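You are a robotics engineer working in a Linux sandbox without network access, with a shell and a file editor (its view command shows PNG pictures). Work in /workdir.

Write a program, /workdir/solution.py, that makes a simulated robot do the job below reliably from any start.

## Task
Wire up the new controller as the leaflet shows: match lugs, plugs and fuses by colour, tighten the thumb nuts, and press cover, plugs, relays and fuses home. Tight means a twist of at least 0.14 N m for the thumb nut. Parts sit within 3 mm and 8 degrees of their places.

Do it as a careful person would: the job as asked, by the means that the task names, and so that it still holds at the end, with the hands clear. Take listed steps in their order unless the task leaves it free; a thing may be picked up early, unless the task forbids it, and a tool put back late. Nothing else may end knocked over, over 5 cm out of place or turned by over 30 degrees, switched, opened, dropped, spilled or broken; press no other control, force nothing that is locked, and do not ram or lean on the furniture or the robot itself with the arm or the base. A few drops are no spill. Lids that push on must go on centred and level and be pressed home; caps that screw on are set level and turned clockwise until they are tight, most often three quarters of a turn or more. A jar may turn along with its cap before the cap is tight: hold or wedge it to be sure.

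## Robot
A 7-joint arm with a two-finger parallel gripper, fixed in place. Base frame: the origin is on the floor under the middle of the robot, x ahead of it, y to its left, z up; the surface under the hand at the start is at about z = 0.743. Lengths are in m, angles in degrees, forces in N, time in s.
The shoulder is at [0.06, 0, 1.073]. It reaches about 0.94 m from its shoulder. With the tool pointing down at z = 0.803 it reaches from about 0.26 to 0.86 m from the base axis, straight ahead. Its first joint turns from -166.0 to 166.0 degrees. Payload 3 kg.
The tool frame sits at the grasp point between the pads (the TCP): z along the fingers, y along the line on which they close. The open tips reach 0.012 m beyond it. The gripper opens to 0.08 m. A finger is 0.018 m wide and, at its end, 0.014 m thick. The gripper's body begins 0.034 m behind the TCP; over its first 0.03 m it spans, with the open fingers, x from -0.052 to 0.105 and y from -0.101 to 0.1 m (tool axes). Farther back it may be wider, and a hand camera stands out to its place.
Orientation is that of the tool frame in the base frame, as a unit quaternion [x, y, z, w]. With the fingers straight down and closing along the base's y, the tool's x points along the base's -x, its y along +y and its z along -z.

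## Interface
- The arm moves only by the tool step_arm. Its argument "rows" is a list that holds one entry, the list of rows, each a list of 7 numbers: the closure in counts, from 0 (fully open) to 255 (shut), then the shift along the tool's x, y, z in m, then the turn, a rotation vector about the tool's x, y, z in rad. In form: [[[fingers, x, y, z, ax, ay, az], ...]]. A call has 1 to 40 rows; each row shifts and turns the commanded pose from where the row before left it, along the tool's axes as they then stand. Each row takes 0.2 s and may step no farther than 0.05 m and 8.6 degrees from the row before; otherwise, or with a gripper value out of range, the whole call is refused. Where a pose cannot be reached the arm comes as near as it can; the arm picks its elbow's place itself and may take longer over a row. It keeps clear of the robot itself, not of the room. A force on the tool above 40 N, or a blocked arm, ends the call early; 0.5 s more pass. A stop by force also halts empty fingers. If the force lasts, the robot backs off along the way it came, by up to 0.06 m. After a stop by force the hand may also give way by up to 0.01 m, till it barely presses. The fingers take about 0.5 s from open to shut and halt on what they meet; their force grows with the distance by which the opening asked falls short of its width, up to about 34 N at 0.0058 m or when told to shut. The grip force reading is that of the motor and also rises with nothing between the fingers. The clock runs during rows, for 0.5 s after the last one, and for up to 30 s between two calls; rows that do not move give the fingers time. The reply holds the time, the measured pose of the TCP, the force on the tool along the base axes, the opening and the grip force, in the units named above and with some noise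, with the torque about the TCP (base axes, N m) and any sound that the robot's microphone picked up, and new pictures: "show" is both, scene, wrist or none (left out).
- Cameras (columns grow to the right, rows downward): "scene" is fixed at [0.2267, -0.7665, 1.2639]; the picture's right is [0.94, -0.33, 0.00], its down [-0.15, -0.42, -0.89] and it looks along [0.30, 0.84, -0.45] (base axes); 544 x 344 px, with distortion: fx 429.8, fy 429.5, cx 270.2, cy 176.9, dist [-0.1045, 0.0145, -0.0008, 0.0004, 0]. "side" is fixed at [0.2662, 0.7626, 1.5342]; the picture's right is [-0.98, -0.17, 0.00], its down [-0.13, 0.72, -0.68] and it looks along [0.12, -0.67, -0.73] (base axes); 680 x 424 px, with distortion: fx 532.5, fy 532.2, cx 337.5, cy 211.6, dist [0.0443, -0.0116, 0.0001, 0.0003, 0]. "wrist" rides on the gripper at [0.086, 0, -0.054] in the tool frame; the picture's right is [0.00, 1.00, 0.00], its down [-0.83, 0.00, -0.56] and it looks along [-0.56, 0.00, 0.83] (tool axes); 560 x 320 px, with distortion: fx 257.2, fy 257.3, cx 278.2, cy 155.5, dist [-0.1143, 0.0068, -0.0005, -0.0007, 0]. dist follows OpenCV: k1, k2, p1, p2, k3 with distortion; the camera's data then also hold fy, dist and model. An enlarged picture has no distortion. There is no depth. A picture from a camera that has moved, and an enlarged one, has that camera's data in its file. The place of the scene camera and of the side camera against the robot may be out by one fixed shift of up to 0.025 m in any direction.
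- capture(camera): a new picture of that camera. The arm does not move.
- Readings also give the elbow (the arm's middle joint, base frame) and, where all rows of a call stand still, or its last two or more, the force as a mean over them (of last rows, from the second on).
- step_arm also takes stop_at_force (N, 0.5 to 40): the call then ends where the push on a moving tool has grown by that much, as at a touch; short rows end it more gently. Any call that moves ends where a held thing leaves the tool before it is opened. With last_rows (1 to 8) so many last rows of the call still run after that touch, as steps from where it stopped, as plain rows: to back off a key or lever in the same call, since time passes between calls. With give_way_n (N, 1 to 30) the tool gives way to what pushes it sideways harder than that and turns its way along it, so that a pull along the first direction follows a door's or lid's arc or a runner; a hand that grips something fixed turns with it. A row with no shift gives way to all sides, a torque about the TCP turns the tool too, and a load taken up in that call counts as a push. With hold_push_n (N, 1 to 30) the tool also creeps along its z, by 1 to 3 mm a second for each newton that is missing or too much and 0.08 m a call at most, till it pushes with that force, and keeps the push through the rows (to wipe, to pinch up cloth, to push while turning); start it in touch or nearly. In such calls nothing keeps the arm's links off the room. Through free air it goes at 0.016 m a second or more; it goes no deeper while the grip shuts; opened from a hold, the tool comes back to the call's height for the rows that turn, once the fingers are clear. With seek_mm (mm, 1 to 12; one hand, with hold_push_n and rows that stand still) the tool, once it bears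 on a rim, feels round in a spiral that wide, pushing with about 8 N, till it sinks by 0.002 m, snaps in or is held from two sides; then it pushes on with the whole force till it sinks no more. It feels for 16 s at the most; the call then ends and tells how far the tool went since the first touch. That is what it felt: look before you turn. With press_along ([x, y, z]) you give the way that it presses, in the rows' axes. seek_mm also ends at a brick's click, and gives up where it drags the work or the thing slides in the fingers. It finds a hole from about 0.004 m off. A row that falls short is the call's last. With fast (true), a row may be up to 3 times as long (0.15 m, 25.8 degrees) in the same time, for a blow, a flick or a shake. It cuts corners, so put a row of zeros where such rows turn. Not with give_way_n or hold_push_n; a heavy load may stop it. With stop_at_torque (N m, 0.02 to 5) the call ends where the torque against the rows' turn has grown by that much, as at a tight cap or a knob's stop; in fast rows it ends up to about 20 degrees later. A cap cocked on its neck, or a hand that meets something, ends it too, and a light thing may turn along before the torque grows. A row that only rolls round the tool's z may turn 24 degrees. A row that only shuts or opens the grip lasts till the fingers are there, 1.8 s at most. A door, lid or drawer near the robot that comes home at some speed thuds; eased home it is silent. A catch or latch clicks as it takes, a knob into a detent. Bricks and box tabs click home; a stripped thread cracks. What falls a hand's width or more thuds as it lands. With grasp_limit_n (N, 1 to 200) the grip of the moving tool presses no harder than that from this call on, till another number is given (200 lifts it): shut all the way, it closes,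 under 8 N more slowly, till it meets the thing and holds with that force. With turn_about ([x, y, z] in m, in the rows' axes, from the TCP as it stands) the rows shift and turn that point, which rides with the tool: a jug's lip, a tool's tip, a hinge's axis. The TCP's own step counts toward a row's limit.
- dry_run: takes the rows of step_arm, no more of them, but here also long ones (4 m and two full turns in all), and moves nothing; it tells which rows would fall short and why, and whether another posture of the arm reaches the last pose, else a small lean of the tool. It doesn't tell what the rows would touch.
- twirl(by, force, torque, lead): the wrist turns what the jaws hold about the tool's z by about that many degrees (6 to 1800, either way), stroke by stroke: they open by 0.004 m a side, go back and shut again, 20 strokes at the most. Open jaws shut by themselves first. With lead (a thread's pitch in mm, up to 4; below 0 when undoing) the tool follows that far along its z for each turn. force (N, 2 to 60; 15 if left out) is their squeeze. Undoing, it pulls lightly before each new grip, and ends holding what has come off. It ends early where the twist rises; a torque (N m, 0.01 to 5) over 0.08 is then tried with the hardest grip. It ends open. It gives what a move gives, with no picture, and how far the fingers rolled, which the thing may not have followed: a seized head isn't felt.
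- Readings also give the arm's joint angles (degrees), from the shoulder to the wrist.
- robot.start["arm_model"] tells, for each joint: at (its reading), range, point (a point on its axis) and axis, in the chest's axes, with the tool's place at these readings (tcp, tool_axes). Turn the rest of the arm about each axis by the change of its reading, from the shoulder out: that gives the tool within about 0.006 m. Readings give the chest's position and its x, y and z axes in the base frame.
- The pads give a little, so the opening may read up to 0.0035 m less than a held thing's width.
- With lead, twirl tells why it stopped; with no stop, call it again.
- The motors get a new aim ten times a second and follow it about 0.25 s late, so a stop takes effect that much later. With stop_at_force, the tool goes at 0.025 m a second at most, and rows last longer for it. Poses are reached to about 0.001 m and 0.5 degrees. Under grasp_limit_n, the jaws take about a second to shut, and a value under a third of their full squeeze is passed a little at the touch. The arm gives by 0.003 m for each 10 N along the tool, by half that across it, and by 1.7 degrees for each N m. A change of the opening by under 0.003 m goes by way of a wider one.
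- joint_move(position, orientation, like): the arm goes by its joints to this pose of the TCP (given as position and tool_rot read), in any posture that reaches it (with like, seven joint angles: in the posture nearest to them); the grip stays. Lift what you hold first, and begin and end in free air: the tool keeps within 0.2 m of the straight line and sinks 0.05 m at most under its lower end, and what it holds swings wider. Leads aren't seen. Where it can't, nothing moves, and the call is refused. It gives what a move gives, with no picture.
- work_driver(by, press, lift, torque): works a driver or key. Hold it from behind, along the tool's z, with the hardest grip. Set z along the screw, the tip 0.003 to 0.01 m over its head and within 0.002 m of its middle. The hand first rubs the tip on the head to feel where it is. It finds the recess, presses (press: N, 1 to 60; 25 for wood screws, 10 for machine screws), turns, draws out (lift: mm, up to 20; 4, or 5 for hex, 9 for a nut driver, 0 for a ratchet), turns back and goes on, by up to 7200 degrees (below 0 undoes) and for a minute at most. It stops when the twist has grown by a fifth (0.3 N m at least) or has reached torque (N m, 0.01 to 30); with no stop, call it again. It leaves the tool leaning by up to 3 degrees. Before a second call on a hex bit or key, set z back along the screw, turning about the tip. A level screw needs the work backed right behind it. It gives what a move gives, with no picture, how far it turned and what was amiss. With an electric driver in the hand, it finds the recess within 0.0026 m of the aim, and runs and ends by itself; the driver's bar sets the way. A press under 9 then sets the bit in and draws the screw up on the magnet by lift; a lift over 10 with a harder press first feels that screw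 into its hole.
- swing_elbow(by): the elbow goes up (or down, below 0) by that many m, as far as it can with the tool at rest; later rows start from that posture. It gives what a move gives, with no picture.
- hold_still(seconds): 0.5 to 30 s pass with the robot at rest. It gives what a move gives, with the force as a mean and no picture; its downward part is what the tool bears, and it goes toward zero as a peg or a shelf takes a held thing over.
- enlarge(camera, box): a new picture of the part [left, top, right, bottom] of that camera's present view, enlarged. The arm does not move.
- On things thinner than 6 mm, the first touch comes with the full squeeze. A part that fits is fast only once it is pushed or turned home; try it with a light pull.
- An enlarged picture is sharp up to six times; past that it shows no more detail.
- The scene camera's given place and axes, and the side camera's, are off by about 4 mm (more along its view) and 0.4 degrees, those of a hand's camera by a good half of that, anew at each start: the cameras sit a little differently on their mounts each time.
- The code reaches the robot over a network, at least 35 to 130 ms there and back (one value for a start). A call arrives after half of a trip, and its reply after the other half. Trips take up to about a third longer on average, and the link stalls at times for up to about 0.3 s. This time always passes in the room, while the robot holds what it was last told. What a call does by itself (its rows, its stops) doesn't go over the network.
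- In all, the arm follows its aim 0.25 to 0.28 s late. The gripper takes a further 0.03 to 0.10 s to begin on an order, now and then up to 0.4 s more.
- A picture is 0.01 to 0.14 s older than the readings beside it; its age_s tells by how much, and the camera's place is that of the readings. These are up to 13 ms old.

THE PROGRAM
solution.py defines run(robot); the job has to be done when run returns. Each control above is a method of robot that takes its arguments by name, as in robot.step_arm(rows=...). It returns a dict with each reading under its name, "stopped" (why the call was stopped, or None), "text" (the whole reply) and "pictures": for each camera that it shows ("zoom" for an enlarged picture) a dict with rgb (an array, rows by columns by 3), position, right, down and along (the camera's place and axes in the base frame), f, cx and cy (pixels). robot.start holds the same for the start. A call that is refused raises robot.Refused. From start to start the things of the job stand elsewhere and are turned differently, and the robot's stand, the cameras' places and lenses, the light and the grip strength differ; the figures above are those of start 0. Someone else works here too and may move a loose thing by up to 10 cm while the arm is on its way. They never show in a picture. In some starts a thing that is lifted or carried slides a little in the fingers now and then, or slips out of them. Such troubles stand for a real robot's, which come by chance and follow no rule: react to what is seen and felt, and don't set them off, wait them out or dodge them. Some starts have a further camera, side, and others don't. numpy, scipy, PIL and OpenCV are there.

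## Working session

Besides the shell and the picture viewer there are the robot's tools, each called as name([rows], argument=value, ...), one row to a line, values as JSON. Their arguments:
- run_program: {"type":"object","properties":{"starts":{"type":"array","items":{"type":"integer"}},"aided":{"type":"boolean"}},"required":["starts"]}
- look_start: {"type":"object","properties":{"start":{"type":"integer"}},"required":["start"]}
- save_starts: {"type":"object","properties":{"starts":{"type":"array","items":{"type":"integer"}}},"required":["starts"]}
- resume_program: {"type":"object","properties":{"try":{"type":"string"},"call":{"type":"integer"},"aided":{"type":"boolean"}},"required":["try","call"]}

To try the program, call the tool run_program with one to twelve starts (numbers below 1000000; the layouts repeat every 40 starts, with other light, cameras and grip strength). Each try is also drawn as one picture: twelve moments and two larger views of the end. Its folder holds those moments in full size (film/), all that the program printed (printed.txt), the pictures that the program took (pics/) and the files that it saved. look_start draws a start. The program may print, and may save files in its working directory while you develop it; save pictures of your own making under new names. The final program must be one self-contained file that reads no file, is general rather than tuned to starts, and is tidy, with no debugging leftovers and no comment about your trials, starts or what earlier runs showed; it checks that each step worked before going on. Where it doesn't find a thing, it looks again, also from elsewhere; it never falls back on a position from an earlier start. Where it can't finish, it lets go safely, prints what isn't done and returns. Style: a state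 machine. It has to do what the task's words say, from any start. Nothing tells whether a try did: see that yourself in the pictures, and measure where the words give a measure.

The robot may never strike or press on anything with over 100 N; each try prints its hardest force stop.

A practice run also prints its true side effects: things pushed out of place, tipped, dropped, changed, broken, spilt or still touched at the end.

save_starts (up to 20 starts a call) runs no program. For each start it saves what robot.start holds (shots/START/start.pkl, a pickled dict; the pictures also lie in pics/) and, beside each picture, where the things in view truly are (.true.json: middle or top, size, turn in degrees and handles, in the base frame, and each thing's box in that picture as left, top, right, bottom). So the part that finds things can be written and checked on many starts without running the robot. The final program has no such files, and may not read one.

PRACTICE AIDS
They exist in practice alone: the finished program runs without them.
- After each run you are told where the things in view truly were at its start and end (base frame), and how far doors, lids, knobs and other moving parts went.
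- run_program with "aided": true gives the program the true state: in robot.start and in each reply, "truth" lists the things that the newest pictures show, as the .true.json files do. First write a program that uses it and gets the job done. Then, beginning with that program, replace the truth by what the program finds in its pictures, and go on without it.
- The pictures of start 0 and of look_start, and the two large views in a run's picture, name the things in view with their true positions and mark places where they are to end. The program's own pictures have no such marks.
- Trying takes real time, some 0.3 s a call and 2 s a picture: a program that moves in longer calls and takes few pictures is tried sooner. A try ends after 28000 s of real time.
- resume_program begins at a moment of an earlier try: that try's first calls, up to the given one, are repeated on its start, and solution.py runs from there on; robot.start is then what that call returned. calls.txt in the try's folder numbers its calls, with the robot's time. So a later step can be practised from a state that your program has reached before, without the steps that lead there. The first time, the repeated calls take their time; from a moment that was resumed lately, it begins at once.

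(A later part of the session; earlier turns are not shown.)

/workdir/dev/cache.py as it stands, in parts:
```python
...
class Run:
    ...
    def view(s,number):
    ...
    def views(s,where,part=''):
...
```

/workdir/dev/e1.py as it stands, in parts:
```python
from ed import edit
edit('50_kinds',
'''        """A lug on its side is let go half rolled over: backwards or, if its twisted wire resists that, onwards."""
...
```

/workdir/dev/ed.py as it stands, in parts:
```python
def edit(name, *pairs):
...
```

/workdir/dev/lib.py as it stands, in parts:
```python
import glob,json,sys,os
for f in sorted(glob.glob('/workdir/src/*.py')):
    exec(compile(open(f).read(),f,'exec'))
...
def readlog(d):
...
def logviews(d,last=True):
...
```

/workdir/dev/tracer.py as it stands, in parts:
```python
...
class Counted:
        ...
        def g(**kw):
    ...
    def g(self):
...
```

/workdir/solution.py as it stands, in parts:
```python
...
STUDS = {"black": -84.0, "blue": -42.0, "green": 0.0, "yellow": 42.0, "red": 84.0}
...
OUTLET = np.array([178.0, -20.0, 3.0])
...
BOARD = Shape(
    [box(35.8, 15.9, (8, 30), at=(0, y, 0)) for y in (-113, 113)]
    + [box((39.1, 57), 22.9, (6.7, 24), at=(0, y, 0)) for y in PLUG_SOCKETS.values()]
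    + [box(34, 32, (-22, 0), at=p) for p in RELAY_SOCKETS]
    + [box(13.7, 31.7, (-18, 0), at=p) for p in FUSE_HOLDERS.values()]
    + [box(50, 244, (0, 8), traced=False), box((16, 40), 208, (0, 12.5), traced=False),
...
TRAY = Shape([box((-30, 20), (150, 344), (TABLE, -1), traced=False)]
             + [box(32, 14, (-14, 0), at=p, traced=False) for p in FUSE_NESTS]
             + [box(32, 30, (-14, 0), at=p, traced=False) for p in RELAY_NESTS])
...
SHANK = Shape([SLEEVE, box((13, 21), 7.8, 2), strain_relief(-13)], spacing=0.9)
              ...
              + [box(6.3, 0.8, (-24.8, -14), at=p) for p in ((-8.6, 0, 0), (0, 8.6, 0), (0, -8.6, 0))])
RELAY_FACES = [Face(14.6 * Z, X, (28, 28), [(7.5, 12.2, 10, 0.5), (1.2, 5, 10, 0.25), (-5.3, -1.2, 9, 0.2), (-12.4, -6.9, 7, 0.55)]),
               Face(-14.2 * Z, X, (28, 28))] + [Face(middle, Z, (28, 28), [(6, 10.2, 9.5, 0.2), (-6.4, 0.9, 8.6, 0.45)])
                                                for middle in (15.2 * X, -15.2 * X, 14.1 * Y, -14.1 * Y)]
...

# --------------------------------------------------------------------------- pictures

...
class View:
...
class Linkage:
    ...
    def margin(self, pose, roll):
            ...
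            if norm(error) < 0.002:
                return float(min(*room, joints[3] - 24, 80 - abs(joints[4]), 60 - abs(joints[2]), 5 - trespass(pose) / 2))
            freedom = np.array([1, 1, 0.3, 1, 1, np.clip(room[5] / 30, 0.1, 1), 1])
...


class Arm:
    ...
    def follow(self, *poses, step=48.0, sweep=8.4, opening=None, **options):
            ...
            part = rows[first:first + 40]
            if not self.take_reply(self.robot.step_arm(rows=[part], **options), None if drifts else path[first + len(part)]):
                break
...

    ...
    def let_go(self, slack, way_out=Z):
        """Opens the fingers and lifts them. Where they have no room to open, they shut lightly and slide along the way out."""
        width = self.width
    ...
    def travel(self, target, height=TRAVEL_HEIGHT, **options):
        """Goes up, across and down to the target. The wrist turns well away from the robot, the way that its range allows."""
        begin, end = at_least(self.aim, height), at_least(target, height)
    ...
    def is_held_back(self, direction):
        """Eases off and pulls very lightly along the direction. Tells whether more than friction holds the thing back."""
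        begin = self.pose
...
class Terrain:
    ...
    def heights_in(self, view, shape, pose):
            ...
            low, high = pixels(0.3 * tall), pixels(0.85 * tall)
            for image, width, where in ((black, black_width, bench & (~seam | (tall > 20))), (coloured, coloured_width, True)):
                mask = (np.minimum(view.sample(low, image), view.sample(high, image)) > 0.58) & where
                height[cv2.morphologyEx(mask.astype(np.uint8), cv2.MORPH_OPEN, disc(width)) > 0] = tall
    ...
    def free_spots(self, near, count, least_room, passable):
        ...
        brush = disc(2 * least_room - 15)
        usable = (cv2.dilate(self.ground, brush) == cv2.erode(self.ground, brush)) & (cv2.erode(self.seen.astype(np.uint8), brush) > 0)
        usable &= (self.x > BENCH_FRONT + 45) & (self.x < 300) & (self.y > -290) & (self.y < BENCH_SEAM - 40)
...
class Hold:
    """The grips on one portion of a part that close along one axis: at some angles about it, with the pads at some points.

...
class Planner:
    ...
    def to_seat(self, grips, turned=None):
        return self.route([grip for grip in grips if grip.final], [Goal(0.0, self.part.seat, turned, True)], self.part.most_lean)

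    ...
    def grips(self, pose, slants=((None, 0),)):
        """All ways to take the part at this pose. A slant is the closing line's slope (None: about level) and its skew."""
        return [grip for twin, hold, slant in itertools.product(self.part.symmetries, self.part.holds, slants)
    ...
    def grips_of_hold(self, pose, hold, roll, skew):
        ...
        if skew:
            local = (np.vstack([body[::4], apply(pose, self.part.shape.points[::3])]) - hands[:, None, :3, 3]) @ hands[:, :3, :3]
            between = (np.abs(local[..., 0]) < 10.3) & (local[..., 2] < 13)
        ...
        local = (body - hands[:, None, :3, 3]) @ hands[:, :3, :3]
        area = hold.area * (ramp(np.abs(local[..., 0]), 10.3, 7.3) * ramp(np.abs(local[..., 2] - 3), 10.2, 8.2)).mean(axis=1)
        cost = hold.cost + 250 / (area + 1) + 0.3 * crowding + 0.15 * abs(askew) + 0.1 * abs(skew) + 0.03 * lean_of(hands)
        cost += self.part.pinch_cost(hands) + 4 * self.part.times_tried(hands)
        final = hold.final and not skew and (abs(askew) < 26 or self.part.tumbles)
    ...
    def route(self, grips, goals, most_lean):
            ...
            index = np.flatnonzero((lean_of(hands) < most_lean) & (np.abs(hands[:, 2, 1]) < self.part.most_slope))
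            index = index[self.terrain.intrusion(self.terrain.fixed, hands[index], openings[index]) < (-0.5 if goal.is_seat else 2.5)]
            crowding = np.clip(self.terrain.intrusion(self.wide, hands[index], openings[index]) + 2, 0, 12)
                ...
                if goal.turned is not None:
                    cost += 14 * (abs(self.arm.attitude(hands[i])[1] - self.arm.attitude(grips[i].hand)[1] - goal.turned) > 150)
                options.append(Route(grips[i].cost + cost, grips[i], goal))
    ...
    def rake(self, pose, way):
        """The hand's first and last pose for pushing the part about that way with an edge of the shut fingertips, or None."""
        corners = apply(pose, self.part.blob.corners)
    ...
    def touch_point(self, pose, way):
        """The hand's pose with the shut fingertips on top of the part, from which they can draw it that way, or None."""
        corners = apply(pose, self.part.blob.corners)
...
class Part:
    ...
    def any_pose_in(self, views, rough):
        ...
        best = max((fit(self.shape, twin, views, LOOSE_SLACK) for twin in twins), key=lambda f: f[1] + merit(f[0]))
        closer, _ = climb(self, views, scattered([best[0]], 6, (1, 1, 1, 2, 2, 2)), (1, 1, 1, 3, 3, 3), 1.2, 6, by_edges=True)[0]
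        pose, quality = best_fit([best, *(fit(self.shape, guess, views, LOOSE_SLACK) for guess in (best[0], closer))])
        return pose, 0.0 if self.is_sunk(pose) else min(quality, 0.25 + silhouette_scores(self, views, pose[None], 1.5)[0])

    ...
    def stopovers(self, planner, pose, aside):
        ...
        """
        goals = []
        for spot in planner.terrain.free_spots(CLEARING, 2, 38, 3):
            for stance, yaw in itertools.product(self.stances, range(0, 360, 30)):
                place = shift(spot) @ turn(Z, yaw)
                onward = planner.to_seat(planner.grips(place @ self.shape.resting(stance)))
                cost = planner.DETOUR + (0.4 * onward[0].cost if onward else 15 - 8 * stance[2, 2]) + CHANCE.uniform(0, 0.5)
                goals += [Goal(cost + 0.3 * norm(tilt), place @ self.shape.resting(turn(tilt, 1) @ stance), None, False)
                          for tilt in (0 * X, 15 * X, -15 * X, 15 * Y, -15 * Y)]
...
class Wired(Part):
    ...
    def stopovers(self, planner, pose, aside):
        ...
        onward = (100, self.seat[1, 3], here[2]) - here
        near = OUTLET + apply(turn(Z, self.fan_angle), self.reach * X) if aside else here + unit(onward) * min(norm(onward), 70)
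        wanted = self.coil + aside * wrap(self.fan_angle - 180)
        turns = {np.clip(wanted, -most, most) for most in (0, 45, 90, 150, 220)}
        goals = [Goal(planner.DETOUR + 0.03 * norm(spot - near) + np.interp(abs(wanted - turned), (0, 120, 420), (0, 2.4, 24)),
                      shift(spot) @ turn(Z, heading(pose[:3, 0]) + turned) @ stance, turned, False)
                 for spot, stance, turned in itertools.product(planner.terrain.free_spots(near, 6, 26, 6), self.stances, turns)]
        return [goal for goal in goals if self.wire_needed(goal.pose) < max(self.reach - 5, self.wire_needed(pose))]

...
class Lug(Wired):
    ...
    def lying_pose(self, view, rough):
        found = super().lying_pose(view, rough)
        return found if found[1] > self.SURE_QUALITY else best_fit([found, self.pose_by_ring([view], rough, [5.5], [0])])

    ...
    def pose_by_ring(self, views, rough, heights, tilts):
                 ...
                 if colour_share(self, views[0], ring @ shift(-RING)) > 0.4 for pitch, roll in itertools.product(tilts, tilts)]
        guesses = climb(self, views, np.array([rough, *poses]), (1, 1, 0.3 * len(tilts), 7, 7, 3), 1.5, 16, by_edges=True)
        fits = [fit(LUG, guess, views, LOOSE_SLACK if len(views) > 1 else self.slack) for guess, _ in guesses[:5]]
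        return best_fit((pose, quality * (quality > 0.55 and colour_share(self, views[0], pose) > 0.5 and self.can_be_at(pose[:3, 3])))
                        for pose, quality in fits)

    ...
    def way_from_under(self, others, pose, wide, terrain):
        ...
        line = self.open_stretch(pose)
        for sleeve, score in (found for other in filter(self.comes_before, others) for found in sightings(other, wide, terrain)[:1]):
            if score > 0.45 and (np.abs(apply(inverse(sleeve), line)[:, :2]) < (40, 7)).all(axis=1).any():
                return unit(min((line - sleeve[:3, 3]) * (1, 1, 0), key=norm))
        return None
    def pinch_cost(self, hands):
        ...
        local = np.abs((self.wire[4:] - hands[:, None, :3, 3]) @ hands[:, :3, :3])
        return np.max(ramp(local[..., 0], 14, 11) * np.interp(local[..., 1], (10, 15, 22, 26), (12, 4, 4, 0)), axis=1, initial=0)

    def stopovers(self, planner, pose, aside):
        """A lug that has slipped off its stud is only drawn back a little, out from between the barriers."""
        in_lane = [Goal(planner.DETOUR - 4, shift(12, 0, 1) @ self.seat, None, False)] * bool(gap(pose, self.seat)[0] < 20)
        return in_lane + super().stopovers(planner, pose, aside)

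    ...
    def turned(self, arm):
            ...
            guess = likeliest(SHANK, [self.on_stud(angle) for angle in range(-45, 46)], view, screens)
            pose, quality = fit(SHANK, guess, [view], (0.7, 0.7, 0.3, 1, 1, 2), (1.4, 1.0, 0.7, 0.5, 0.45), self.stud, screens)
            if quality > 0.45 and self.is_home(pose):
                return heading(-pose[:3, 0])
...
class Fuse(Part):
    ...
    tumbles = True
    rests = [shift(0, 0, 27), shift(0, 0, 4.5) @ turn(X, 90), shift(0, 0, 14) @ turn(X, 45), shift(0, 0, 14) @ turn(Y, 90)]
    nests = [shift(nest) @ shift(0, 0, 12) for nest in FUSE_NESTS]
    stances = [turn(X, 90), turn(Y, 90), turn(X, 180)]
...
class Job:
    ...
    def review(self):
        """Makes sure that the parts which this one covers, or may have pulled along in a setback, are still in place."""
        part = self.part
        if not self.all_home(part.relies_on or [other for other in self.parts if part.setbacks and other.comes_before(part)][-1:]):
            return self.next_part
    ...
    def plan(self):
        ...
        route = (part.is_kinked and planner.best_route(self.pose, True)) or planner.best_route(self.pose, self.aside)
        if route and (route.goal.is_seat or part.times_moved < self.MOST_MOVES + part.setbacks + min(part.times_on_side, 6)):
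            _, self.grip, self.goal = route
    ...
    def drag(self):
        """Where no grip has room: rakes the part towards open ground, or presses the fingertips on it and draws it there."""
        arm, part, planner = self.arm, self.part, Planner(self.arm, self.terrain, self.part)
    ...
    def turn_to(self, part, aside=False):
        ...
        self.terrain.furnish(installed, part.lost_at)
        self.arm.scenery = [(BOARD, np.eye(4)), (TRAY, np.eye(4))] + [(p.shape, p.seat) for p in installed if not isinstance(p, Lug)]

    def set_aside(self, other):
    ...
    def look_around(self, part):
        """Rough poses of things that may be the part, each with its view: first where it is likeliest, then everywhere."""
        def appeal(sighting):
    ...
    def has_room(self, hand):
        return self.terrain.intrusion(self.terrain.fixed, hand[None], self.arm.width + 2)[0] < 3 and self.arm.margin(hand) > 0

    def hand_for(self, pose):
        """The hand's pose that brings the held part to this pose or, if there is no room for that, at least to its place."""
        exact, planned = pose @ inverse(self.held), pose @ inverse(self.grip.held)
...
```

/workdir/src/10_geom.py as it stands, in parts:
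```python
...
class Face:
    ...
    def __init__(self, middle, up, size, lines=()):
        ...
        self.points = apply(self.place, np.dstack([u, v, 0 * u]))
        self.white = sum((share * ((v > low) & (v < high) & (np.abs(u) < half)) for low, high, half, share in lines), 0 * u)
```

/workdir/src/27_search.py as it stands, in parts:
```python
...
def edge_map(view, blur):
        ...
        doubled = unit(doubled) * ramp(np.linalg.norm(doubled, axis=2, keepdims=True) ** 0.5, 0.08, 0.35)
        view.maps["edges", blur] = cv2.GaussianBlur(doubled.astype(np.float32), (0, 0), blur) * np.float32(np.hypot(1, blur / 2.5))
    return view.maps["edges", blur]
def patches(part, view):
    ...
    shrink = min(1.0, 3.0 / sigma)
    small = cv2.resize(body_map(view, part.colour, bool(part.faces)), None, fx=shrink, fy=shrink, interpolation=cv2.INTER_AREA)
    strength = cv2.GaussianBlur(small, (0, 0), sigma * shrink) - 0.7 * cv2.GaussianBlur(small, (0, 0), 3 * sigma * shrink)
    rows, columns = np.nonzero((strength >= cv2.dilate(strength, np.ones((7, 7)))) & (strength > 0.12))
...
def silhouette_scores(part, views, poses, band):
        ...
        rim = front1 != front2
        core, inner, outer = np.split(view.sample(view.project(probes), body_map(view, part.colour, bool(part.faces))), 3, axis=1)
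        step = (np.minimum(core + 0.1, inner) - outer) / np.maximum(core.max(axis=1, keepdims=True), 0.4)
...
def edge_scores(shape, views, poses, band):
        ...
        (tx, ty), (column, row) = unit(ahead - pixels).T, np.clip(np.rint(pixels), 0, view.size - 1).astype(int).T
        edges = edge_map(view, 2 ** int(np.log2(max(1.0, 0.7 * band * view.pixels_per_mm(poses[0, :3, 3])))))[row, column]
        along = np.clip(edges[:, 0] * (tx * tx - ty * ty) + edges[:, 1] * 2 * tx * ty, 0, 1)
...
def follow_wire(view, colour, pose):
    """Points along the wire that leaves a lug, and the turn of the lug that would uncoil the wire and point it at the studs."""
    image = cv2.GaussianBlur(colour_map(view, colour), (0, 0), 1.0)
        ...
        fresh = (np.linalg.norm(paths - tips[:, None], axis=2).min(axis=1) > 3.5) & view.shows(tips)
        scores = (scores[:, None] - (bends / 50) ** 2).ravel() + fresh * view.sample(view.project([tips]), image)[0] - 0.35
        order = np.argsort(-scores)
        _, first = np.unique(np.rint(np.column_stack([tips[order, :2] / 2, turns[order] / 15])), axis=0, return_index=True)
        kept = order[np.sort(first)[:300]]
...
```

```bash
cd /workdir; cp -r src /tmp/src_053; cp solution.py /tmp/sol_before.py; grep -n owner src/*.py; cat > dev/wrap.py <<'E'
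import glob,io,tokenize,re
def breaks(text,lineno):
    toks=list(tokenize.generate_tokens(io.StringIO(text).readline)); stack=[]; out=[]
    for a,t in zip([None]+toks,toks):
        if t.start[0]==lineno and stack and a and a.end[0]==lineno and a.end[1]<t.start[1]:
            kind={'for':0,'if':1,'else':2,'or':2,'and':2,'+':3,'-':3,'&':3,'*':4,'<':3}.get(t.string)
            if a.string==',': kind=1
            if kind is not None: out.append((len(stack),kind,t.start[1],stack[-1]))
        if t.type==tokenize.OP and t.string in '([{': stack.append(t.end[1])
        if t.type==tokenize.OP and t.string in ')]}': stack.pop()
    return out
for f in sorted(glob.glob('src/*.py')):
    L=open(f).read().split('\n'); i=0
    while i<len(L):
        l=L[i]
        if len(l)>120:
            B=[b for b in breaks('\n'.join(L),i+1) if len(l[:b[2]].rstrip())<=120 and b[3]+len(l)-b[2]<=120]
            if B and '"""' not in l:
                d,k,c,ind=min(B,key=lambda b:(b[0],b[1],-b[2] if b[1] else b[2]))
                L[i:i+1]=[l[:c].rstrip(),' '*ind+l[c:]]; print(f[4:-3],i+1); print(L[i]); print(L[i+1])
            else: print('MANUAL',f[4:-3],i+1,l.strip()[:50])
        i+=1
    open(f,'w').write('\n'.join(L))
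E
python - <<'E'
import sys; sys.path.insert(0,'dev')
from ed import edit
edit('27_search',
'''"""Points along the wire that leaves a lug, and the turn of the lug that would uncoil the wire and point it at the studs."""''','''"""Points along a lug's wire, and the turn of the lug that would uncoil the wire and point it at the studs."""''',
'''        view.maps["edges", blur] = cv2.GaussianBlur(doubled.astype(np.float32), (0, 0), blur) * np.float32(np.hypot(1, blur / 2.5))''',
'''        gain = np.float32(np.hypot(1, blur / 2.5))
        view.maps["edges", blur] = cv2.GaussianBlur(doubled.astype(np.float32), (0, 0), blur) * gain''',
'''    small = cv2.resize(body_map(view, part.colour, bool(part.faces)), None, fx=shrink, fy=shrink, interpolation=cv2.INTER_AREA)
    strength = cv2.GaussianBlur(small, (0, 0), sigma * shrink) - 0.7 * cv2.GaussianBlur(small, (0, 0), 3 * sigma * shrink)''',
'''    body = body_map(view, part.colour, bool(part.faces))
    small = cv2.resize(body, None, fx=shrink, fy=shrink, interpolation=cv2.INTER_AREA)
    fine, coarse = (cv2.GaussianBlur(small, (0, 0), times * sigma * shrink) for times in (1, 3))
    strength = fine - 0.7 * coarse''',
'''        core, inner, outer = np.split(view.sample(view.project(probes), body_map(view, part.colour, bool(part.faces))), 3, axis=1)''',
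'''        samples = view.sample(view.project(probes), body_map(view, part.colour, bool(part.faces)))
        core, inner, outer = np.split(samples, 3, axis=1)''',
'''        edges = edge_map(view, 2 ** int(np.log2(max(1.0, 0.7 * band * view.pixels_per_mm(poses[0, :3, 3])))))[row, column]''',
'''        blur = 2 ** int(np.log2(max(1.0, 0.7 * band * view.pixels_per_mm(poses[0, :3, 3]))))
        edges = edge_map(view, blur)[row, column]''',
'''        scores = (scores[:, None] - (bends / 50) ** 2).ravel() + fresh * view.sample(view.project([tips]), image)[0] - 0.35''',
'''        on_wire = view.sample(view.project([tips]), image)[0]
        scores = (scores[:, None] - (bends / 50) ** 2).ravel() + fresh * on_wire - 0.35''',
'''        _, first = np.unique(np.rint(np.column_stack([tips[order, :2] / 2, turns[order] / 15])), axis=0, return_index=True)''',
'''        cells = np.rint(np.column_stack([tips[order, :2] / 2, turns[order] / 15]))
        _, first = np.unique(cells, axis=0, return_index=True)''')
edit('30_arm',
'''                return float(min(*room, joints[3] - 24, 80 - abs(joints[4]), 60 - abs(joints[2]), 5 - trespass(pose) / 2))''',
'''                comfort = min(joints[3] - 24, 80 - abs(joints[4]), 60 - abs(joints[2]))
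                return float(min(*room, comfort, 5 - trespass(pose) / 2))''',
'''            if not self.take_reply(self.robot.step_arm(rows=[part], **options), None if drifts else path[first + len(part)]):''',
'''            reply = self.robot.step_arm(rows=[part], **options)
            if not self.take_reply(reply, None if drifts else path[first + len(part)]):''',
'''"""Opens the fingers and lifts them. Where they have no room to open, they shut lightly and slide along the way out."""''','''"""Opens and lifts the fingers. With no room to open, they first shut lightly and slide along the way out."""''',
'''"""Goes up, across and down to the target. The wrist turns well away from the robot, the way that its range allows."""''','''"""Goes up, across and down to the target. The wrist turns clear of the robot, the way its range allows."""''',
'''"""Eases off and pulls very lightly along the direction. Tells whether more than friction holds the thing back."""''','''"""Eases off and pulls very lightly that way. Tells whether more than friction holds the thing back."""''')
edit('42_terrain',
'''            for image, width, where in ((black, black_width, bench & (~seam | (tall > 20))), (coloured, coloured_width, True)):''',
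'''            for image, width, where in ((black, black_width, bench & (~seam | (tall > 20))),
                                        (coloured, coloured_width, True)):''',
'''        usable = (cv2.dilate(self.ground, brush) == cv2.erode(self.ground, brush)) & (cv2.erode(self.seen.astype(np.uint8), brush) > 0)''',
'''        usable = cv2.dilate(self.ground, brush) == cv2.erode(self.ground, brush)
        usable &= cv2.erode(self.seen.astype(np.uint8), brush) > 0''')
edit('45_plan',
'''    """The grips on one portion of a part that close along one axis: at some angles about it, with the pads at some points.''','''    """The grips on one portion of a part that close along one axis, at some angles about it and at some points.''',
'''        return self.route([grip for grip in grips if grip.final], [Goal(0.0, self.part.seat, turned, True)], self.part.most_lean)''',
'''        seat = Goal(0.0, self.part.seat, turned, True)
        return self.route([grip for grip in grips if grip.final], [seat], self.part.most_lean)''',
'''"""All ways to take the part at this pose. A slant is the closing line's slope (None: about level) and its skew."""''','''"""All ways to take the part at this pose. A slant is the closing line's slope (None: level) and its skew."""''',
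'''            local = (np.vstack([body[::4], apply(pose, self.part.shape.points[::3])]) - hands[:, None, :3, 3]) @ hands[:, :3, :3]''',
'''            whole = np.vstack([body[::4], apply(pose, self.part.shape.points[::3])])
            local = (whole - hands[:, None, :3, 3]) @ hands[:, :3, :3]''',
'''        area = hold.area * (ramp(np.abs(local[..., 0]), 10.3, 7.3) * ramp(np.abs(local[..., 2] - 3), 10.2, 8.2)).mean(axis=1)
        cost = hold.cost + 250 / (area + 1) + 0.3 * crowding + 0.15 * abs(askew) + 0.1 * abs(skew) + 0.03 * lean_of(hands)
        cost += self.part.pinch_cost(hands) + 4 * self.part.times_tried(hands)''',
'''        on_pads = ramp(np.abs(local[..., 0]), 10.3, 7.3) * ramp(np.abs(local[..., 2] - 3), 10.2, 8.2)
        area = hold.area * on_pads.mean(axis=1)
        cost = hold.cost + 250 / (area + 1) + 0.3 * crowding + 0.15 * abs(askew) + 0.1 * abs(skew)
        cost += 0.03 * lean_of(hands) + self.part.pinch_cost(hands) + 4 * self.part.times_tried(hands)''',
'''            index = index[self.terrain.intrusion(self.terrain.fixed, hands[index], openings[index]) < (-0.5 if goal.is_seat else 2.5)]''',
'''            intrusion = self.terrain.intrusion(self.terrain.fixed, hands[index], openings[index])
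            index = index[intrusion < (-0.5 if goal.is_seat else 2.5)]''',
'''                    cost += 14 * (abs(self.arm.attitude(hands[i])[1] - self.arm.attitude(grips[i].hand)[1] - goal.turned) > 150)''',
'''                    turned = self.arm.attitude(hands[i])[1] - self.arm.attitude(grips[i].hand)[1]
                    cost += 14 * (abs(turned - goal.turned) > 150)''',
'''"""The hand's first and last pose for pushing the part about that way with an edge of the shut fingertips, or None."""''','''"""The hand's first and last pose for pushing the part that way with an edge of the fingertips, or None."""''',
'''"""The hand's pose with the shut fingertips on top of the part, from which they can draw it that way, or None."""''','''"""The hand's pose with the fingertips on top of the part, from which they can draw it that way, or None."""''')
edit('50_kinds',
'''        closer, _ = climb(self, views, scattered([best[0]], 6, (1, 1, 1, 2, 2, 2)), (1, 1, 1, 3, 3, 3), 1.2, 6, by_edges=True)[0]''',
'''        poses = scattered([best[0]], 6, (1, 1, 1, 2, 2, 2))
        closer, _ = climb(self, views, poses, (1, 1, 1, 3, 3, 3), 1.2, 6, by_edges=True)[0]''',
'''        return pose, 0.0 if self.is_sunk(pose) else min(quality, 0.25 + silhouette_scores(self, views, pose[None], 1.5)[0])''',
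'''        if self.is_sunk(pose):
            return pose, 0.0
        return pose, min(quality, 0.25 + silhouette_scores(self, views, pose[None], 1.5)[0])''',
'''                cost = planner.DETOUR + (0.4 * onward[0].cost if onward else 15 - 8 * stance[2, 2]) + CHANCE.uniform(0, 0.5)''',
'''                cost = planner.DETOUR + (0.4 * onward[0].cost if onward else 15 - 8 * stance[2, 2])
                cost += CHANCE.uniform(0, 0.5)''',
'''        near = OUTLET + apply(turn(Z, self.fan_angle), self.reach * X) if aside else here + unit(onward) * min(norm(onward), 70)''',
'''        in_fan = OUTLET + apply(turn(Z, self.fan_angle), self.reach * X)
        near = in_fan if aside else here + unit(onward) * min(norm(onward), 70)''',
'''        goals = [Goal(planner.DETOUR + 0.03 * norm(spot - near) + np.interp(abs(wanted - turned), (0, 120, 420), (0, 2.4, 24)),
                      shift(spot) @ turn(Z, heading(pose[:3, 0]) + turned) @ stance, turned, False)
                 for spot, stance, turned in itertools.product(planner.terrain.free_spots(near, 6, 26, 6), self.stances, turns)]
''','''        goals = []
        for spot, stance, turned in itertools.product(planner.terrain.free_spots(near, 6, 26, 6), self.stances, turns):
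            cost = 0.03 * norm(spot - near) + np.interp(abs(wanted - turned), (0, 120, 420), (0, 2.4, 24))
            place = shift(spot) @ turn(Z, heading(pose[:3, 0]) + turned)
            goals.append(Goal(planner.DETOUR + cost, place @ stance, turned, False))
''',
'''        return found if found[1] > self.SURE_QUALITY else best_fit([found, self.pose_by_ring([view], rough, [5.5], [0])])''',
'''        if found[1] > self.SURE_QUALITY:
            return found
        return best_fit([found, self.pose_by_ring([view], rough, [5.5], [0])])''',
'''        guesses = climb(self, views, np.array([rough, *poses]), (1, 1, 0.3 * len(tilts), 7, 7, 3), 1.5, 16, by_edges=True)''',
'''        spread = (1, 1, 0.3 * len(tilts), 7, 7, 3)
        guesses = climb(self, views, np.array([rough, *poses]), spread, 1.5, 16, by_edges=True)''',
'''        return best_fit((pose, quality * (quality > 0.55 and colour_share(self, views[0], pose) > 0.5 and self.can_be_at(pose[:3, 3])))
                        for pose, quality in fits)''',
'''        credible = [quality > 0.55 and colour_share(self, views[0], pose) > 0.5 and self.can_be_at(pose[:3, 3])
                    for pose, quality in fits]
        return best_fit((pose, quality * is_credible) for (pose, quality), is_credible in zip(fits, credible))''',
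'''        for sleeve, score in (found for other in filter(self.comes_before, others) for found in sightings(other, wide, terrain)[:1]):
            if score > 0.45 and (np.abs(apply(inverse(sleeve), line)[:, :2]) < (40, 7)).all(axis=1).any():
                return unit(min((line - sleeve[:3, 3]) * (1, 1, 0), key=norm))''',
'''        for other in filter(self.comes_before, others):
            for sleeve, score in sightings(other, wide, terrain)[:1]:
                if score > 0.45 and (np.abs(apply(inverse(sleeve), line)[:, :2]) < (40, 7)).all(axis=1).any():
                    return unit(min((line - sleeve[:3, 3]) * (1, 1, 0), key=norm))''',
'''        return np.max(ramp(local[..., 0], 14, 11) * np.interp(local[..., 1], (10, 15, 22, 26), (12, 4, 4, 0)), axis=1, initial=0)''',
'''        costs = ramp(local[..., 0], 14, 11) * np.interp(local[..., 1], (10, 15, 22, 26), (12, 4, 4, 0))
        return np.max(costs, axis=1, initial=0)''',
'''        in_lane = [Goal(planner.DETOUR - 4, shift(12, 0, 1) @ self.seat, None, False)] * bool(gap(pose, self.seat)[0] < 20)
        return in_lane + super().stopovers(planner, pose, aside)''',
'''        in_lane = Goal(planner.DETOUR - 4, shift(12, 0, 1) @ self.seat, None, False)
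        return ([in_lane] if gap(pose, self.seat)[0] < 20 else []) + super().stopovers(planner, pose, aside)''',
'''            pose, quality = fit(SHANK, guess, [view], (0.7, 0.7, 0.3, 1, 1, 2), (1.4, 1.0, 0.7, 0.5, 0.45), self.stud, screens)''',
'''            pose, quality = fit(SHANK, guess, [view], (0.7, 0.7, 0.3, 1, 1, 2), (1.4, 1.0, 0.7, 0.5, 0.45),
                                self.stud, screens)''',
'''    rests = [shift(0, 0, 27), shift(0, 0, 4.5) @ turn(X, 90), shift(0, 0, 14) @ turn(X, 45), shift(0, 0, 14) @ turn(Y, 90)]''',
'''    rests = [shift(0, 0, 27), shift(0, 0, 4.5) @ turn(X, 90),
             shift(0, 0, 14) @ turn(X, 45), shift(0, 0, 14) @ turn(Y, 90)]''')
edit('60_job',
'''"""Makes sure that the parts which this one covers, or may have pulled along in a setback, are still in place."""''','''"""Makes sure that the parts which this one covers, or may have pulled along in a setback, are in place."""''',
'''        if not self.all_home(part.relies_on or [other for other in self.parts if part.setbacks and other.comes_before(part)][-1:]):''',
'''        earlier = [other for other in self.parts if part.setbacks and other.comes_before(part)]
        if not self.all_home(part.relies_on or earlier[-1:]):''',
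'''        if route and (route.goal.is_seat or part.times_moved < self.MOST_MOVES + part.setbacks + min(part.times_on_side, 6)):''',
'''        may_be_moved = part.times_moved < self.MOST_MOVES + part.setbacks + min(part.times_on_side, 6)
        if route and (route.goal.is_seat or may_be_moved):''',
'''"""Where no grip has room: rakes the part towards open ground, or presses the fingertips on it and draws it there."""''','''"""Where no grip has room: rakes the part towards open ground, or draws it there with the fingertips on it."""''',
'''        self.arm.scenery = [(BOARD, np.eye(4)), (TRAY, np.eye(4))] + [(p.shape, p.seat) for p in installed if not isinstance(p, Lug)]''',
'''        self.arm.scenery = [(BOARD, np.eye(4)), (TRAY, np.eye(4))]
        self.arm.scenery += [(other.shape, other.seat) for other in installed if not isinstance(other, Lug)]''',
'''"""Rough poses of things that may be the part, each with its view: first where it is likeliest, then everywhere."""''','''"""Rough poses of what may be the part, each with its view: first where it is likeliest, then everywhere."""''',
'''        return self.terrain.intrusion(self.terrain.fixed, hand[None], self.arm.width + 2)[0] < 3 and self.arm.margin(hand) > 0''',
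'''        intrusion = self.terrain.intrusion(self.terrain.fixed, hand[None], self.arm.width + 2)[0]
        return intrusion < 3 and self.arm.margin(hand) > 0''',
'''"""The hand's pose that brings the held part to this pose or, if there is no room for that, at least to its place."""''','''"""The hand's pose that brings the held part to this pose or, with no room for that, to its place."""''')
edit('16_parts',
'''[(7.5, 12.2, 10, 0.5), (1.2, 5, 10, 0.25), (-5.3, -1.2, 9, 0.2), (-12.4, -6.9, 7, 0.55)]),''','''[(7.5, 12.2, 10, 0.5), (1.2, 5, 10, 0.25),
                                            (-5.3, -1.2, 9, 0.2), (-12.4, -6.9, 7, 0.55)]),''')
edit('10_geom',
'''        self.white = sum((share * ((v > low) & (v < high) & (np.abs(u) < half)) for low, high, half, share in lines), 0 * u)''',
'''        self.white = 0.0 * u
        for low, high, half, share in lines:
            self.white = self.white + share * ((v > low) & (v < high) & (np.abs(u) < half))''')
E
python dev/wrap.py; sed -n 120,200p src/10_geom.py; sed -n 26,58p src/27_search.py; sed -n 147,175p src/27_search.py
```

```text
src/10_geom.py:152:        for a, b, n1, n2, sharp, owner in edges:
src/10_geom.py:154:            rows += [np.r_[a + (b - a) * (i + 0.5) / count, unit(b - a), n1, n2, sharp, owner]
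src/10_geom.py:158:        self.sharp, self.owner = table[:, 12] > 0, table[:, 13].astype(int)
15_model 36
PLATE = Shape([box((-80, 355), (-300, 135), (TABLE, 0), traced=False),
               box((40, 355), (135, 250), (TABLE, 0), traced=False)])
45_plan 162
            blocked = max(*self.terrain.intrusion(self.near, stroke[:1], 1),
                          *self.terrain.intrusion(self.terrain.fixed, stroke, 1))
50_kinds 85
        pose, quality = best_fit(fit(self.shape, rough @ twin, [view], self.slack, FAR_REACHES)
                                 for twin in self.lookalikes)
50_kinds 99
        poses = np.vstack([scattered([rough @ centre], 2500, spread)
                           for spread in ((4, 4, 6, 120, 120, 120), (6, 6, 5, 10, 10, 60))])
50_kinds 145
        return sum((np.abs(hands - tried)[..., :3, :] * (3, 3, 3, 0.15) < 1).all(axis=(-1, -2))
                   for tried in self.tried_hands)
50_kinds 194
        other, other_quality = best_fit(fitted(fitted(slid(apply(turn(Y, angle), across)))[0])
                                        for angle in (0, 36, 72, 108, 144))
50_kinds 349
        rings = [ring @ turn(Z, yaw)
                 for ring in places[scores.argmax(axis=0)[peaks], peaks] for yaw in range(0, 360, 4)]
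50_kinds 352
                 if colour_share(self, views[0], ring @ shift(-RING)) > 0.4
                 for pitch, roll in itertools.product(tilts, tilts)]
50_kinds 549
            return [self.seat @ turn(Z, angle) @ inverse(self.seat) @ hand
                    for angle in np.linspace(0, by, 2 + int(abs(by) / 8))[1:]]
50_kinds 618
        yaw = min(heading(pose[:3, 1]), heading(-pose[:3, 1]),
                  key=lambda yaw: abs(wrap(yaw - arm.bearing(pose[:3, 3]))))
60_job 151
            self.held = min((self.held @ twin for twin in part.symmetries),
                            key=lambda held: gap(arm.pose @ held, part.seat)[1])
60_job 274
        return [other for other in self.loose_parts()
                if other.stances and other.times_in_the_way < 2 + min(other.setbacks, 3)]
    signs = np.array(list(itertools.product((-1, 1), repeat=3)))
    corners = np.array(list(itertools.product(*limits)))
    if bevel:
        fan = unit([v for v in itertools.product((0, 1), repeat=3) if any(v)])
        corners = (corners[:, None] + bevel * signs[:, None] * fan).reshape(-1, 3)
    return Solid(corners + at, traced)


def circle(radius, z, count=24):
    angles = np.arange(count) * 2 * np.pi / count
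    return np.column_stack([radius * np.cos(angles), radius * np.sin(angles), np.full(count, float(z))])


def rectangle(x, y, z):
    (x0, x1), (y0, y1) = span(x), span(y)
    return np.array([(x0, y0, z), (x1, y0, z), (x1, y1, z), (x0, y1, z)], float)


def cylinder(radius, z, at=(0, 0, 0), traced=True):
    return Solid(np.vstack([circle(radius, h, 24 if traced else 10) for h in z]) + at, traced)


class Shape:
    """Solids, with outlines drawn on their upper faces, as points along all their edges."""

    def __init__(self, solids, outlines=(), spacing=1.2):
        self.solids = list(solids)
        self.corners = np.vstack([s.corners for s in self.solids])
        edges = [(*e, e[2] @ e[3] < 0.5, k) for k, s in enumerate(self.solids) for e in s.edges]
        for loop in outlines:
            edges += [(a, b, Z, Z, True, -1) for a, b in zip(loop, np.roll(loop, 1, axis=0))]
        rows = []
        for a, b, n1, n2, sharp, owner in edges:
            count = int(norm(b - a) / spacing + 0.4)
            rows += [np.r_[a + (b - a) * (i + 0.5) / count, unit(b - a), n1, n2, sharp, owner]
                     for i in range(count)]
        table = np.array(rows).reshape(-1, 14)
        self.points, self.tangents, self.n1, self.n2 = (table[:, i:i + 3] for i in (0, 3, 6, 9))
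        self.sharp, self.owner = table[:, 12] > 0, table[:, 13].astype(int)

    def hides(self, points, eye, grow=-0.05):
        hidden = np.zeros(len(points), bool)
        for solid in self.solids:
            hidden |= solid.hides(points, eye, grow)
        return hidden

    def depth(self, points):
        return np.min([s.depth(points) for s in self.solids], axis=0)

    def resting(self, attitude):
        """The pose with the same attitude in which the shape stands on the origin."""
        pose = placed(attitude, 0 * Z)
        return shift(0, 0, -apply(pose, self.corners)[:, 2].min()) @ pose

    def facing(self, view, pose):
        """Indices of the edge points that the view would show if nothing stood in front of the shape."""
        eye = apply(inverse(pose), view.eye)
        sight = unit(eye - self.points)
        f1, f2 = (sight * self.n1).sum(axis=1), (sight * self.n2).sum(axis=1)
        shown = ((f1 > 0) != (f2 > 0)) | (self.sharp & (np.minimum(f1, f2) > 0.08))
        index = np.flatnonzero(shown & view.shows(apply(pose, self.points), 3))
        return index[~self.hides(self.points[index], eye)]

    def visible(self, view, pose, screens=(), facing=None):
        """Indices of the edge points that the view shows."""
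        index = self.facing(view, pose) if facing is None else facing
        return index[view.sees(apply(pose, self.points[index]), screens)]


class Face:
    """A flat face, with lines of white lettering given as (from, to, half the length, share of white)."""

    def __init__(self, middle, up, size, lines=()):
        self.place = frame(middle, np.cross(up, middle), middle)
        u, v = np.meshgrid(*[np.arange(1.0 - extent / 2, extent / 2 - 0.75, 0.5) for extent in size])
        self.points = apply(self.place, np.dstack([u, v, 0 * u]))
        self.white = 0.0 * u
        for low, high, half, share in lines:
            self.white = self.white + share * ((v > low) & (v < high) & (np.abs(u) < half))
        view.maps["edges", blur] = cv2.GaussianBlur(doubled.astype(np.float32), (0, 0), blur) * gain
    return view.maps["edges", blur]


def patches(part, view):
    """Where on the bench the view shows patches of the part's colour and thickness, the clearest first."""
    sigma = part.thickness / 2.5 * view.f / view.eye[2]
    shrink = min(1.0, 3.0 / sigma)
    body = body_map(view, part.colour, bool(part.faces))
    small = cv2.resize(body, None, fx=shrink, fy=shrink, interpolation=cv2.INTER_AREA)
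    fine, coarse = (cv2.GaussianBlur(small, (0, 0), times * sigma * shrink) for times in (1, 3))
    strength = fine - 0.7 * coarse
    rows, columns = np.nonzero((strength >= cv2.dilate(strength, np.ones((7, 7)))) & (strength > 0.12))
    order = np.argsort(-strength[rows, columns])
    return view.at_height((np.column_stack([columns, rows])[order] + 0.5) / shrink - 0.5, 10.0)


def silhouette_scores(part, views, poses, band):
    """For each pose, from 0 to 1, how well the part's outline divides its colour from the surroundings."""
    blob = part.blob
    outward = band * unit(blob.n1 + blob.n2)
    probes = np.vstack([(blob.points + blob.corners.mean(axis=0)) / 2, blob.points - outward, blob.points + outward])
    probes = probes @ poses[:, :3, :3].transpose(0, 2, 1) + poses[:, None, :3, 3]
    total = 0.0
    for view in views:
        eyes = np.einsum("nji,nj->ni", poses[:, :3, :3], view.eye - poses[:, :3, 3])
        front1, front2 = (eyes @ n.T > (blob.points * n).sum(axis=1) for n in (blob.n1, blob.n2))
        rim = front1 != front2
        samples = view.sample(view.project(probes), body_map(view, part.colour, bool(part.faces)))
        core, inner, outer = np.split(samples, 3, axis=1)
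        step = (np.minimum(core + 0.1, inner) - outer) / np.maximum(core.max(axis=1, keepdims=True), 0.4)
        total = total + ((0.6 * ramp(step, 0.05, 0.45) + 0.4 * step) * rim).sum(axis=1) / np.maximum(rim.sum(axis=1), 1)
    return total / len(views)
def follow_wire(view, colour, pose):
    """Points along a lug's wire, and the turn of the lug that would uncoil the wire and point it at the studs."""
    image = cv2.GaussianBlur(colour_map(view, colour), (0, 0), 1.0)
    cv2.fillConvexPoly(image, view.outline(apply(pose, SLEEVE.corners)), 0.3)
    bends = np.array([-40, -24, -12, -4, 4, 12, 24, 40])
    paths, turns, scores = apply(pose, [[(-17, 0, 0)]]), np.zeros(1), np.zeros(1)
    outward, best = heading(-pose[:3, 0]), (0.0, paths[0], 0.0)
    while len(paths[0]) < 80 and norm((paths[0, -1] - OUTLET)[:2]) > 50:
        paths, turns = np.repeat(paths, len(bends), axis=0), (turns[:, None] + bends).ravel()
        angles = np.radians(outward + turns)
        tips = paths[:, -1] + 4 * np.column_stack([np.cos(angles), np.sin(angles), 0 * angles])
        fresh = (np.linalg.norm(paths - tips[:, None], axis=2).min(axis=1) > 3.5) & view.shows(tips)
        on_wire = view.sample(view.project([tips]), image)[0]
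        scores = (scores[:, None] - (bends / 50) ** 2).ravel() + fresh * on_wire - 0.35
        order = np.argsort(-scores)
        cells = np.rint(np.column_stack([tips[order, :2] / 2, turns[order] / 15]))
        _, first = np.unique(cells, axis=0, return_index=True)
        kept = order[np.sort(first)[:300]]
        paths, turns, scores = np.concatenate([paths, tips[:, None]], axis=1)[kept], turns[kept], scores[kept]
        if scores[0] > best[0]:
            best = scores[0], paths[0], turns[0]
    _, path, turned = best
    onward = heading(OUTLET - path[-1])
    return path, turned + wrap(onward - outward - turned) - onward
```

```bash
cd /workdir/dev; python - <<'E'
from ed import edit
edit('10_geom',
'''        edges = [(*e, e[2] @ e[3] < 0.5, k) for k, s in enumerate(self.solids) for e in s.edges]''','''        edges = [(a, b, n1, n2, n1 @ n2 < 0.5) for solid in self.solids for a, b, n1, n2 in solid.edges]''',
'''(a, b, Z, Z, True, -1)''','''(a, b, Z, Z, True)''',
'''for a, b, n1, n2, sharp, owner in edges''','''for a, b, n1, n2, sharp in edges''',
'''unit(b - a), n1, n2, sharp, owner]
                     for i in range(count)]
        table = np.array(rows).reshape(-1, 14)''','''unit(b - a), n1, n2, sharp] for i in range(count)]
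        table = np.array(rows).reshape(-1, 13)''',
'''self.sharp, self.owner = table[:, 12] > 0, table[:, 13].astype(int)''','''self.sharp = table[:, 12] > 0''',
'''            self.white = self.white + share''','''            self.white += share''')
E
cat > t_same.py <<'E'
import sys,re
src=open('lib.py').read().replace('/workdir/src/',sys.argv[1]+'/'); exec(src)
d='/workdir/runs/052_start282'; L=readlog(d); V={v.e['n']:v for v in logviews(d)}
st=L[0]['start']; st['pictures']['wrist']['rgb']=np.zeros(L[0]['shape'],np.uint8)
class R: start=st
arm=Arm(R); arm.mount.__dict__.update([e for e in L if 'mount' in e][-1]['mount'])
def out(*a): print(*[np.round(np.asarray(x,float),3).ravel()[:12].tolist() for x in a])
T=Terrain(); lugs={c:Lug(c) for c in STUDS}; b=lugs['blue']
p,s=sightings(b,V[38],T)[0]; out(p,s)
p,q=b.lying_pose(V[41],p); out(p,q); out(*b.pose_by_ring([V[41]],p,[5.5],[0]))
b.wire,b.coil=follow_wire(V[38],'blue',p); out(b.wire[-1],b.coil)
T.survey([V[38],V[41]],LUG,p); out(b.way_from_under([lugs['green'],lugs['red']],p,V[38],T))
for aside in (False,True):
    r=Planner(arm,T,b).best_route(p,aside); out(r.cost,r.grip.hand,r.goal.pose)
P=Planner(arm,T,b); G=P.grips(p,[(14,30),(None,-15)]); out(len(G),sum(g.cost for g in G)); out(*P.rake(p,P.way_out(p))); out(len(b.stopovers(P,b.seat,False)))
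V={v.e['n']:v for v in logviews('/workdir/runs/053_start280')}; f=Fuse('green'); T=Terrain()
p,s=sightings(f,V[706],T)[0]; out(p,s); p,q=f.any_pose_in([V[708],V[710]],p); out(p,q); T.survey([V[706]],FUSE,p)
r=Planner(arm,T,f).best_route(p,True); out(r.cost,r.grip.hand,r.goal.pose)
out([x.white.sum() for x in RELAY_FACES+FUSE_FACES],[s.sharp.sum() for s in (BOARD,LUG,NUT,COVER,RELAY)])
E
python t_same.py /tmp/src_053 > /tmp/a.txt & python t_same.py /workdir/src > /tmp/b.txt; wait; wc -l /tmp/a.txt /tmp/b.txt; diff /tmp/a.txt /tmp/b.txt && echo same; cd ..; python dev/build.py; awk 'length>120' solution.py | wc -l; diff /tmp/src_052/60_job.py src/60_job.py | grep '^>' | cut -c1-140 | head -70
```

```text
  14 /tmp/a.txt
  14 /tmp/b.txt
  28 total
same
0
>     MOST_SETBACKS = 18
>     MOST_SEARCHES = 3
>         if part.setbacks > self.MOST_SETBACKS or part.times_unseen >= self.MOST_SEARCHES:
>         """Makes sure that the parts which this one covers, or may have pulled along in a setback, are in place."""
>         earlier = [other for other in self.parts if part.setbacks and other.comes_before(part)]
>         if not self.all_home(part.relies_on or earlier[-1:]):
>         return self.clear_seat if self.tries_in_hand > 1 else self.search
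> 
>     def clear_seat(self):
>         """After the part would not go in: looks from two sides whether a loose one stands in its way."""
>         seat, self.tries_in_hand = self.part.seat, 0
>         for yaw in (0, 70):
>             self.arm.travel(self.arm.outlook(seat[:3, 3], yaw, -10, 280))
>             neighbour = self.neighbour(seat, self.arm.look(seat[:3, 3], 560), -20, 20)
>             if neighbour:
>                 return self.set_aside(neighbour)
>                 rough, part.last_seen, part.times_unseen = self.pose, self.pose[:3, 3], 0
>         part.times_unseen += not self.aside
>         may_be_moved = part.times_moved < self.MOST_MOVES + part.setbacks + min(part.times_on_side, 6)
>         if route and (route.goal.is_seat or may_be_moved):
>         neighbour = None if self.aside else self.neighbour(self.pose, self.wide, 3, 35)
>         """Where no grip has room: rakes the part towards open ground, or draws it there with the fingertips on it."""
>             self.held = min((self.held @ twin for twin in part.symmetries),
>                             key=lambda held: gap(arm.pose @ held, part.seat)[1])
>         for spot in part.waypoints(arm.pose[:3, 3]) if goal.is_seat else []:
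>             arm.travel(placed(arm.aim, (*spot, height)), height=height, step=20)
>         if self.failed_state == self.approach:
>             part.tried_hands.append(self.grip.hand)
>         self.arm.scenery = [(BOARD, np.eye(4)), (TRAY, np.eye(4))]
>         self.arm.scenery += [(other.shape, other.seat) for other in installed if not isinstance(other, Lug)]
>         return [other for other in self.loose_parts()
>                 if other.stances and other.times_in_the_way < 2 + min(other.setbacks, 3)]
>     def neighbour(self, pose, view, nearest, farthest):
>         """Another loose part that the view shows at such a distance from this one at that pose, or None."""
>             for rough, score in sightings(other, view, self.terrain):
>                 is_near = nearest < self.part.shape.depth(apply(inverse(pose), [other.middle(rough)]))[0] < farthest
>                 if score > 0.5 and is_near and other.identify(self.arm, self.terrain, rough, view)[0] is not None:
>                     other.last_seen = rough[:3, 3]
>         """Rough poses of what may be the part, each with its view: first where it is likeliest, then everywhere."""
>         intrusion = self.terrain.intrusion(self.terrain.fixed, hand[None], self.arm.width + 2)[0]
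>         return intrusion < 3 and self.arm.margin(hand) > 0
>         """The hand's pose that brings the held part to this pose or, with no room for that, to its place."""
```

```bash
cd /workdir; cp -r src /tmp/src_054; python - <<'E'
import random
r=random.SystemRandom(); layouts=r.sample(range(40),36)
starts=[l+40*r.randrange(25,24000) for l in layouts]
for k in range(3): print(starts[12*k:12*k+12],layouts[12*k:12*k+12])
E
python -c "
import ast;s=open('solution.py').read();ast.parse(s);print(len(s.split('\n')),'tracer' in s,'pickle' in s)"
```

```text
[767094, 539339, 655362, 86999, 841580, 19261, 251604, 646408, 191573, 904032, 874846, 553396] [14, 19, 2, 39, 20, 21, 4, 8, 13, 32, 6, 36]
[902815, 435744, 932603, 588965, 592898, 335211, 787788, 475157, 311822, 624471, 331309, 601786] [15, 24, 3, 5, 18, 11, 28, 37, 22, 31, 29, 26]
[464609, 229372, 167994, 511870, 949425, 887355, 453040, 2073, 860521, 275096, 168977, 726370] [9, 12, 34, 30, 25, 35, 0, 33, 1, 16, 17, 10]
2546 False False
```

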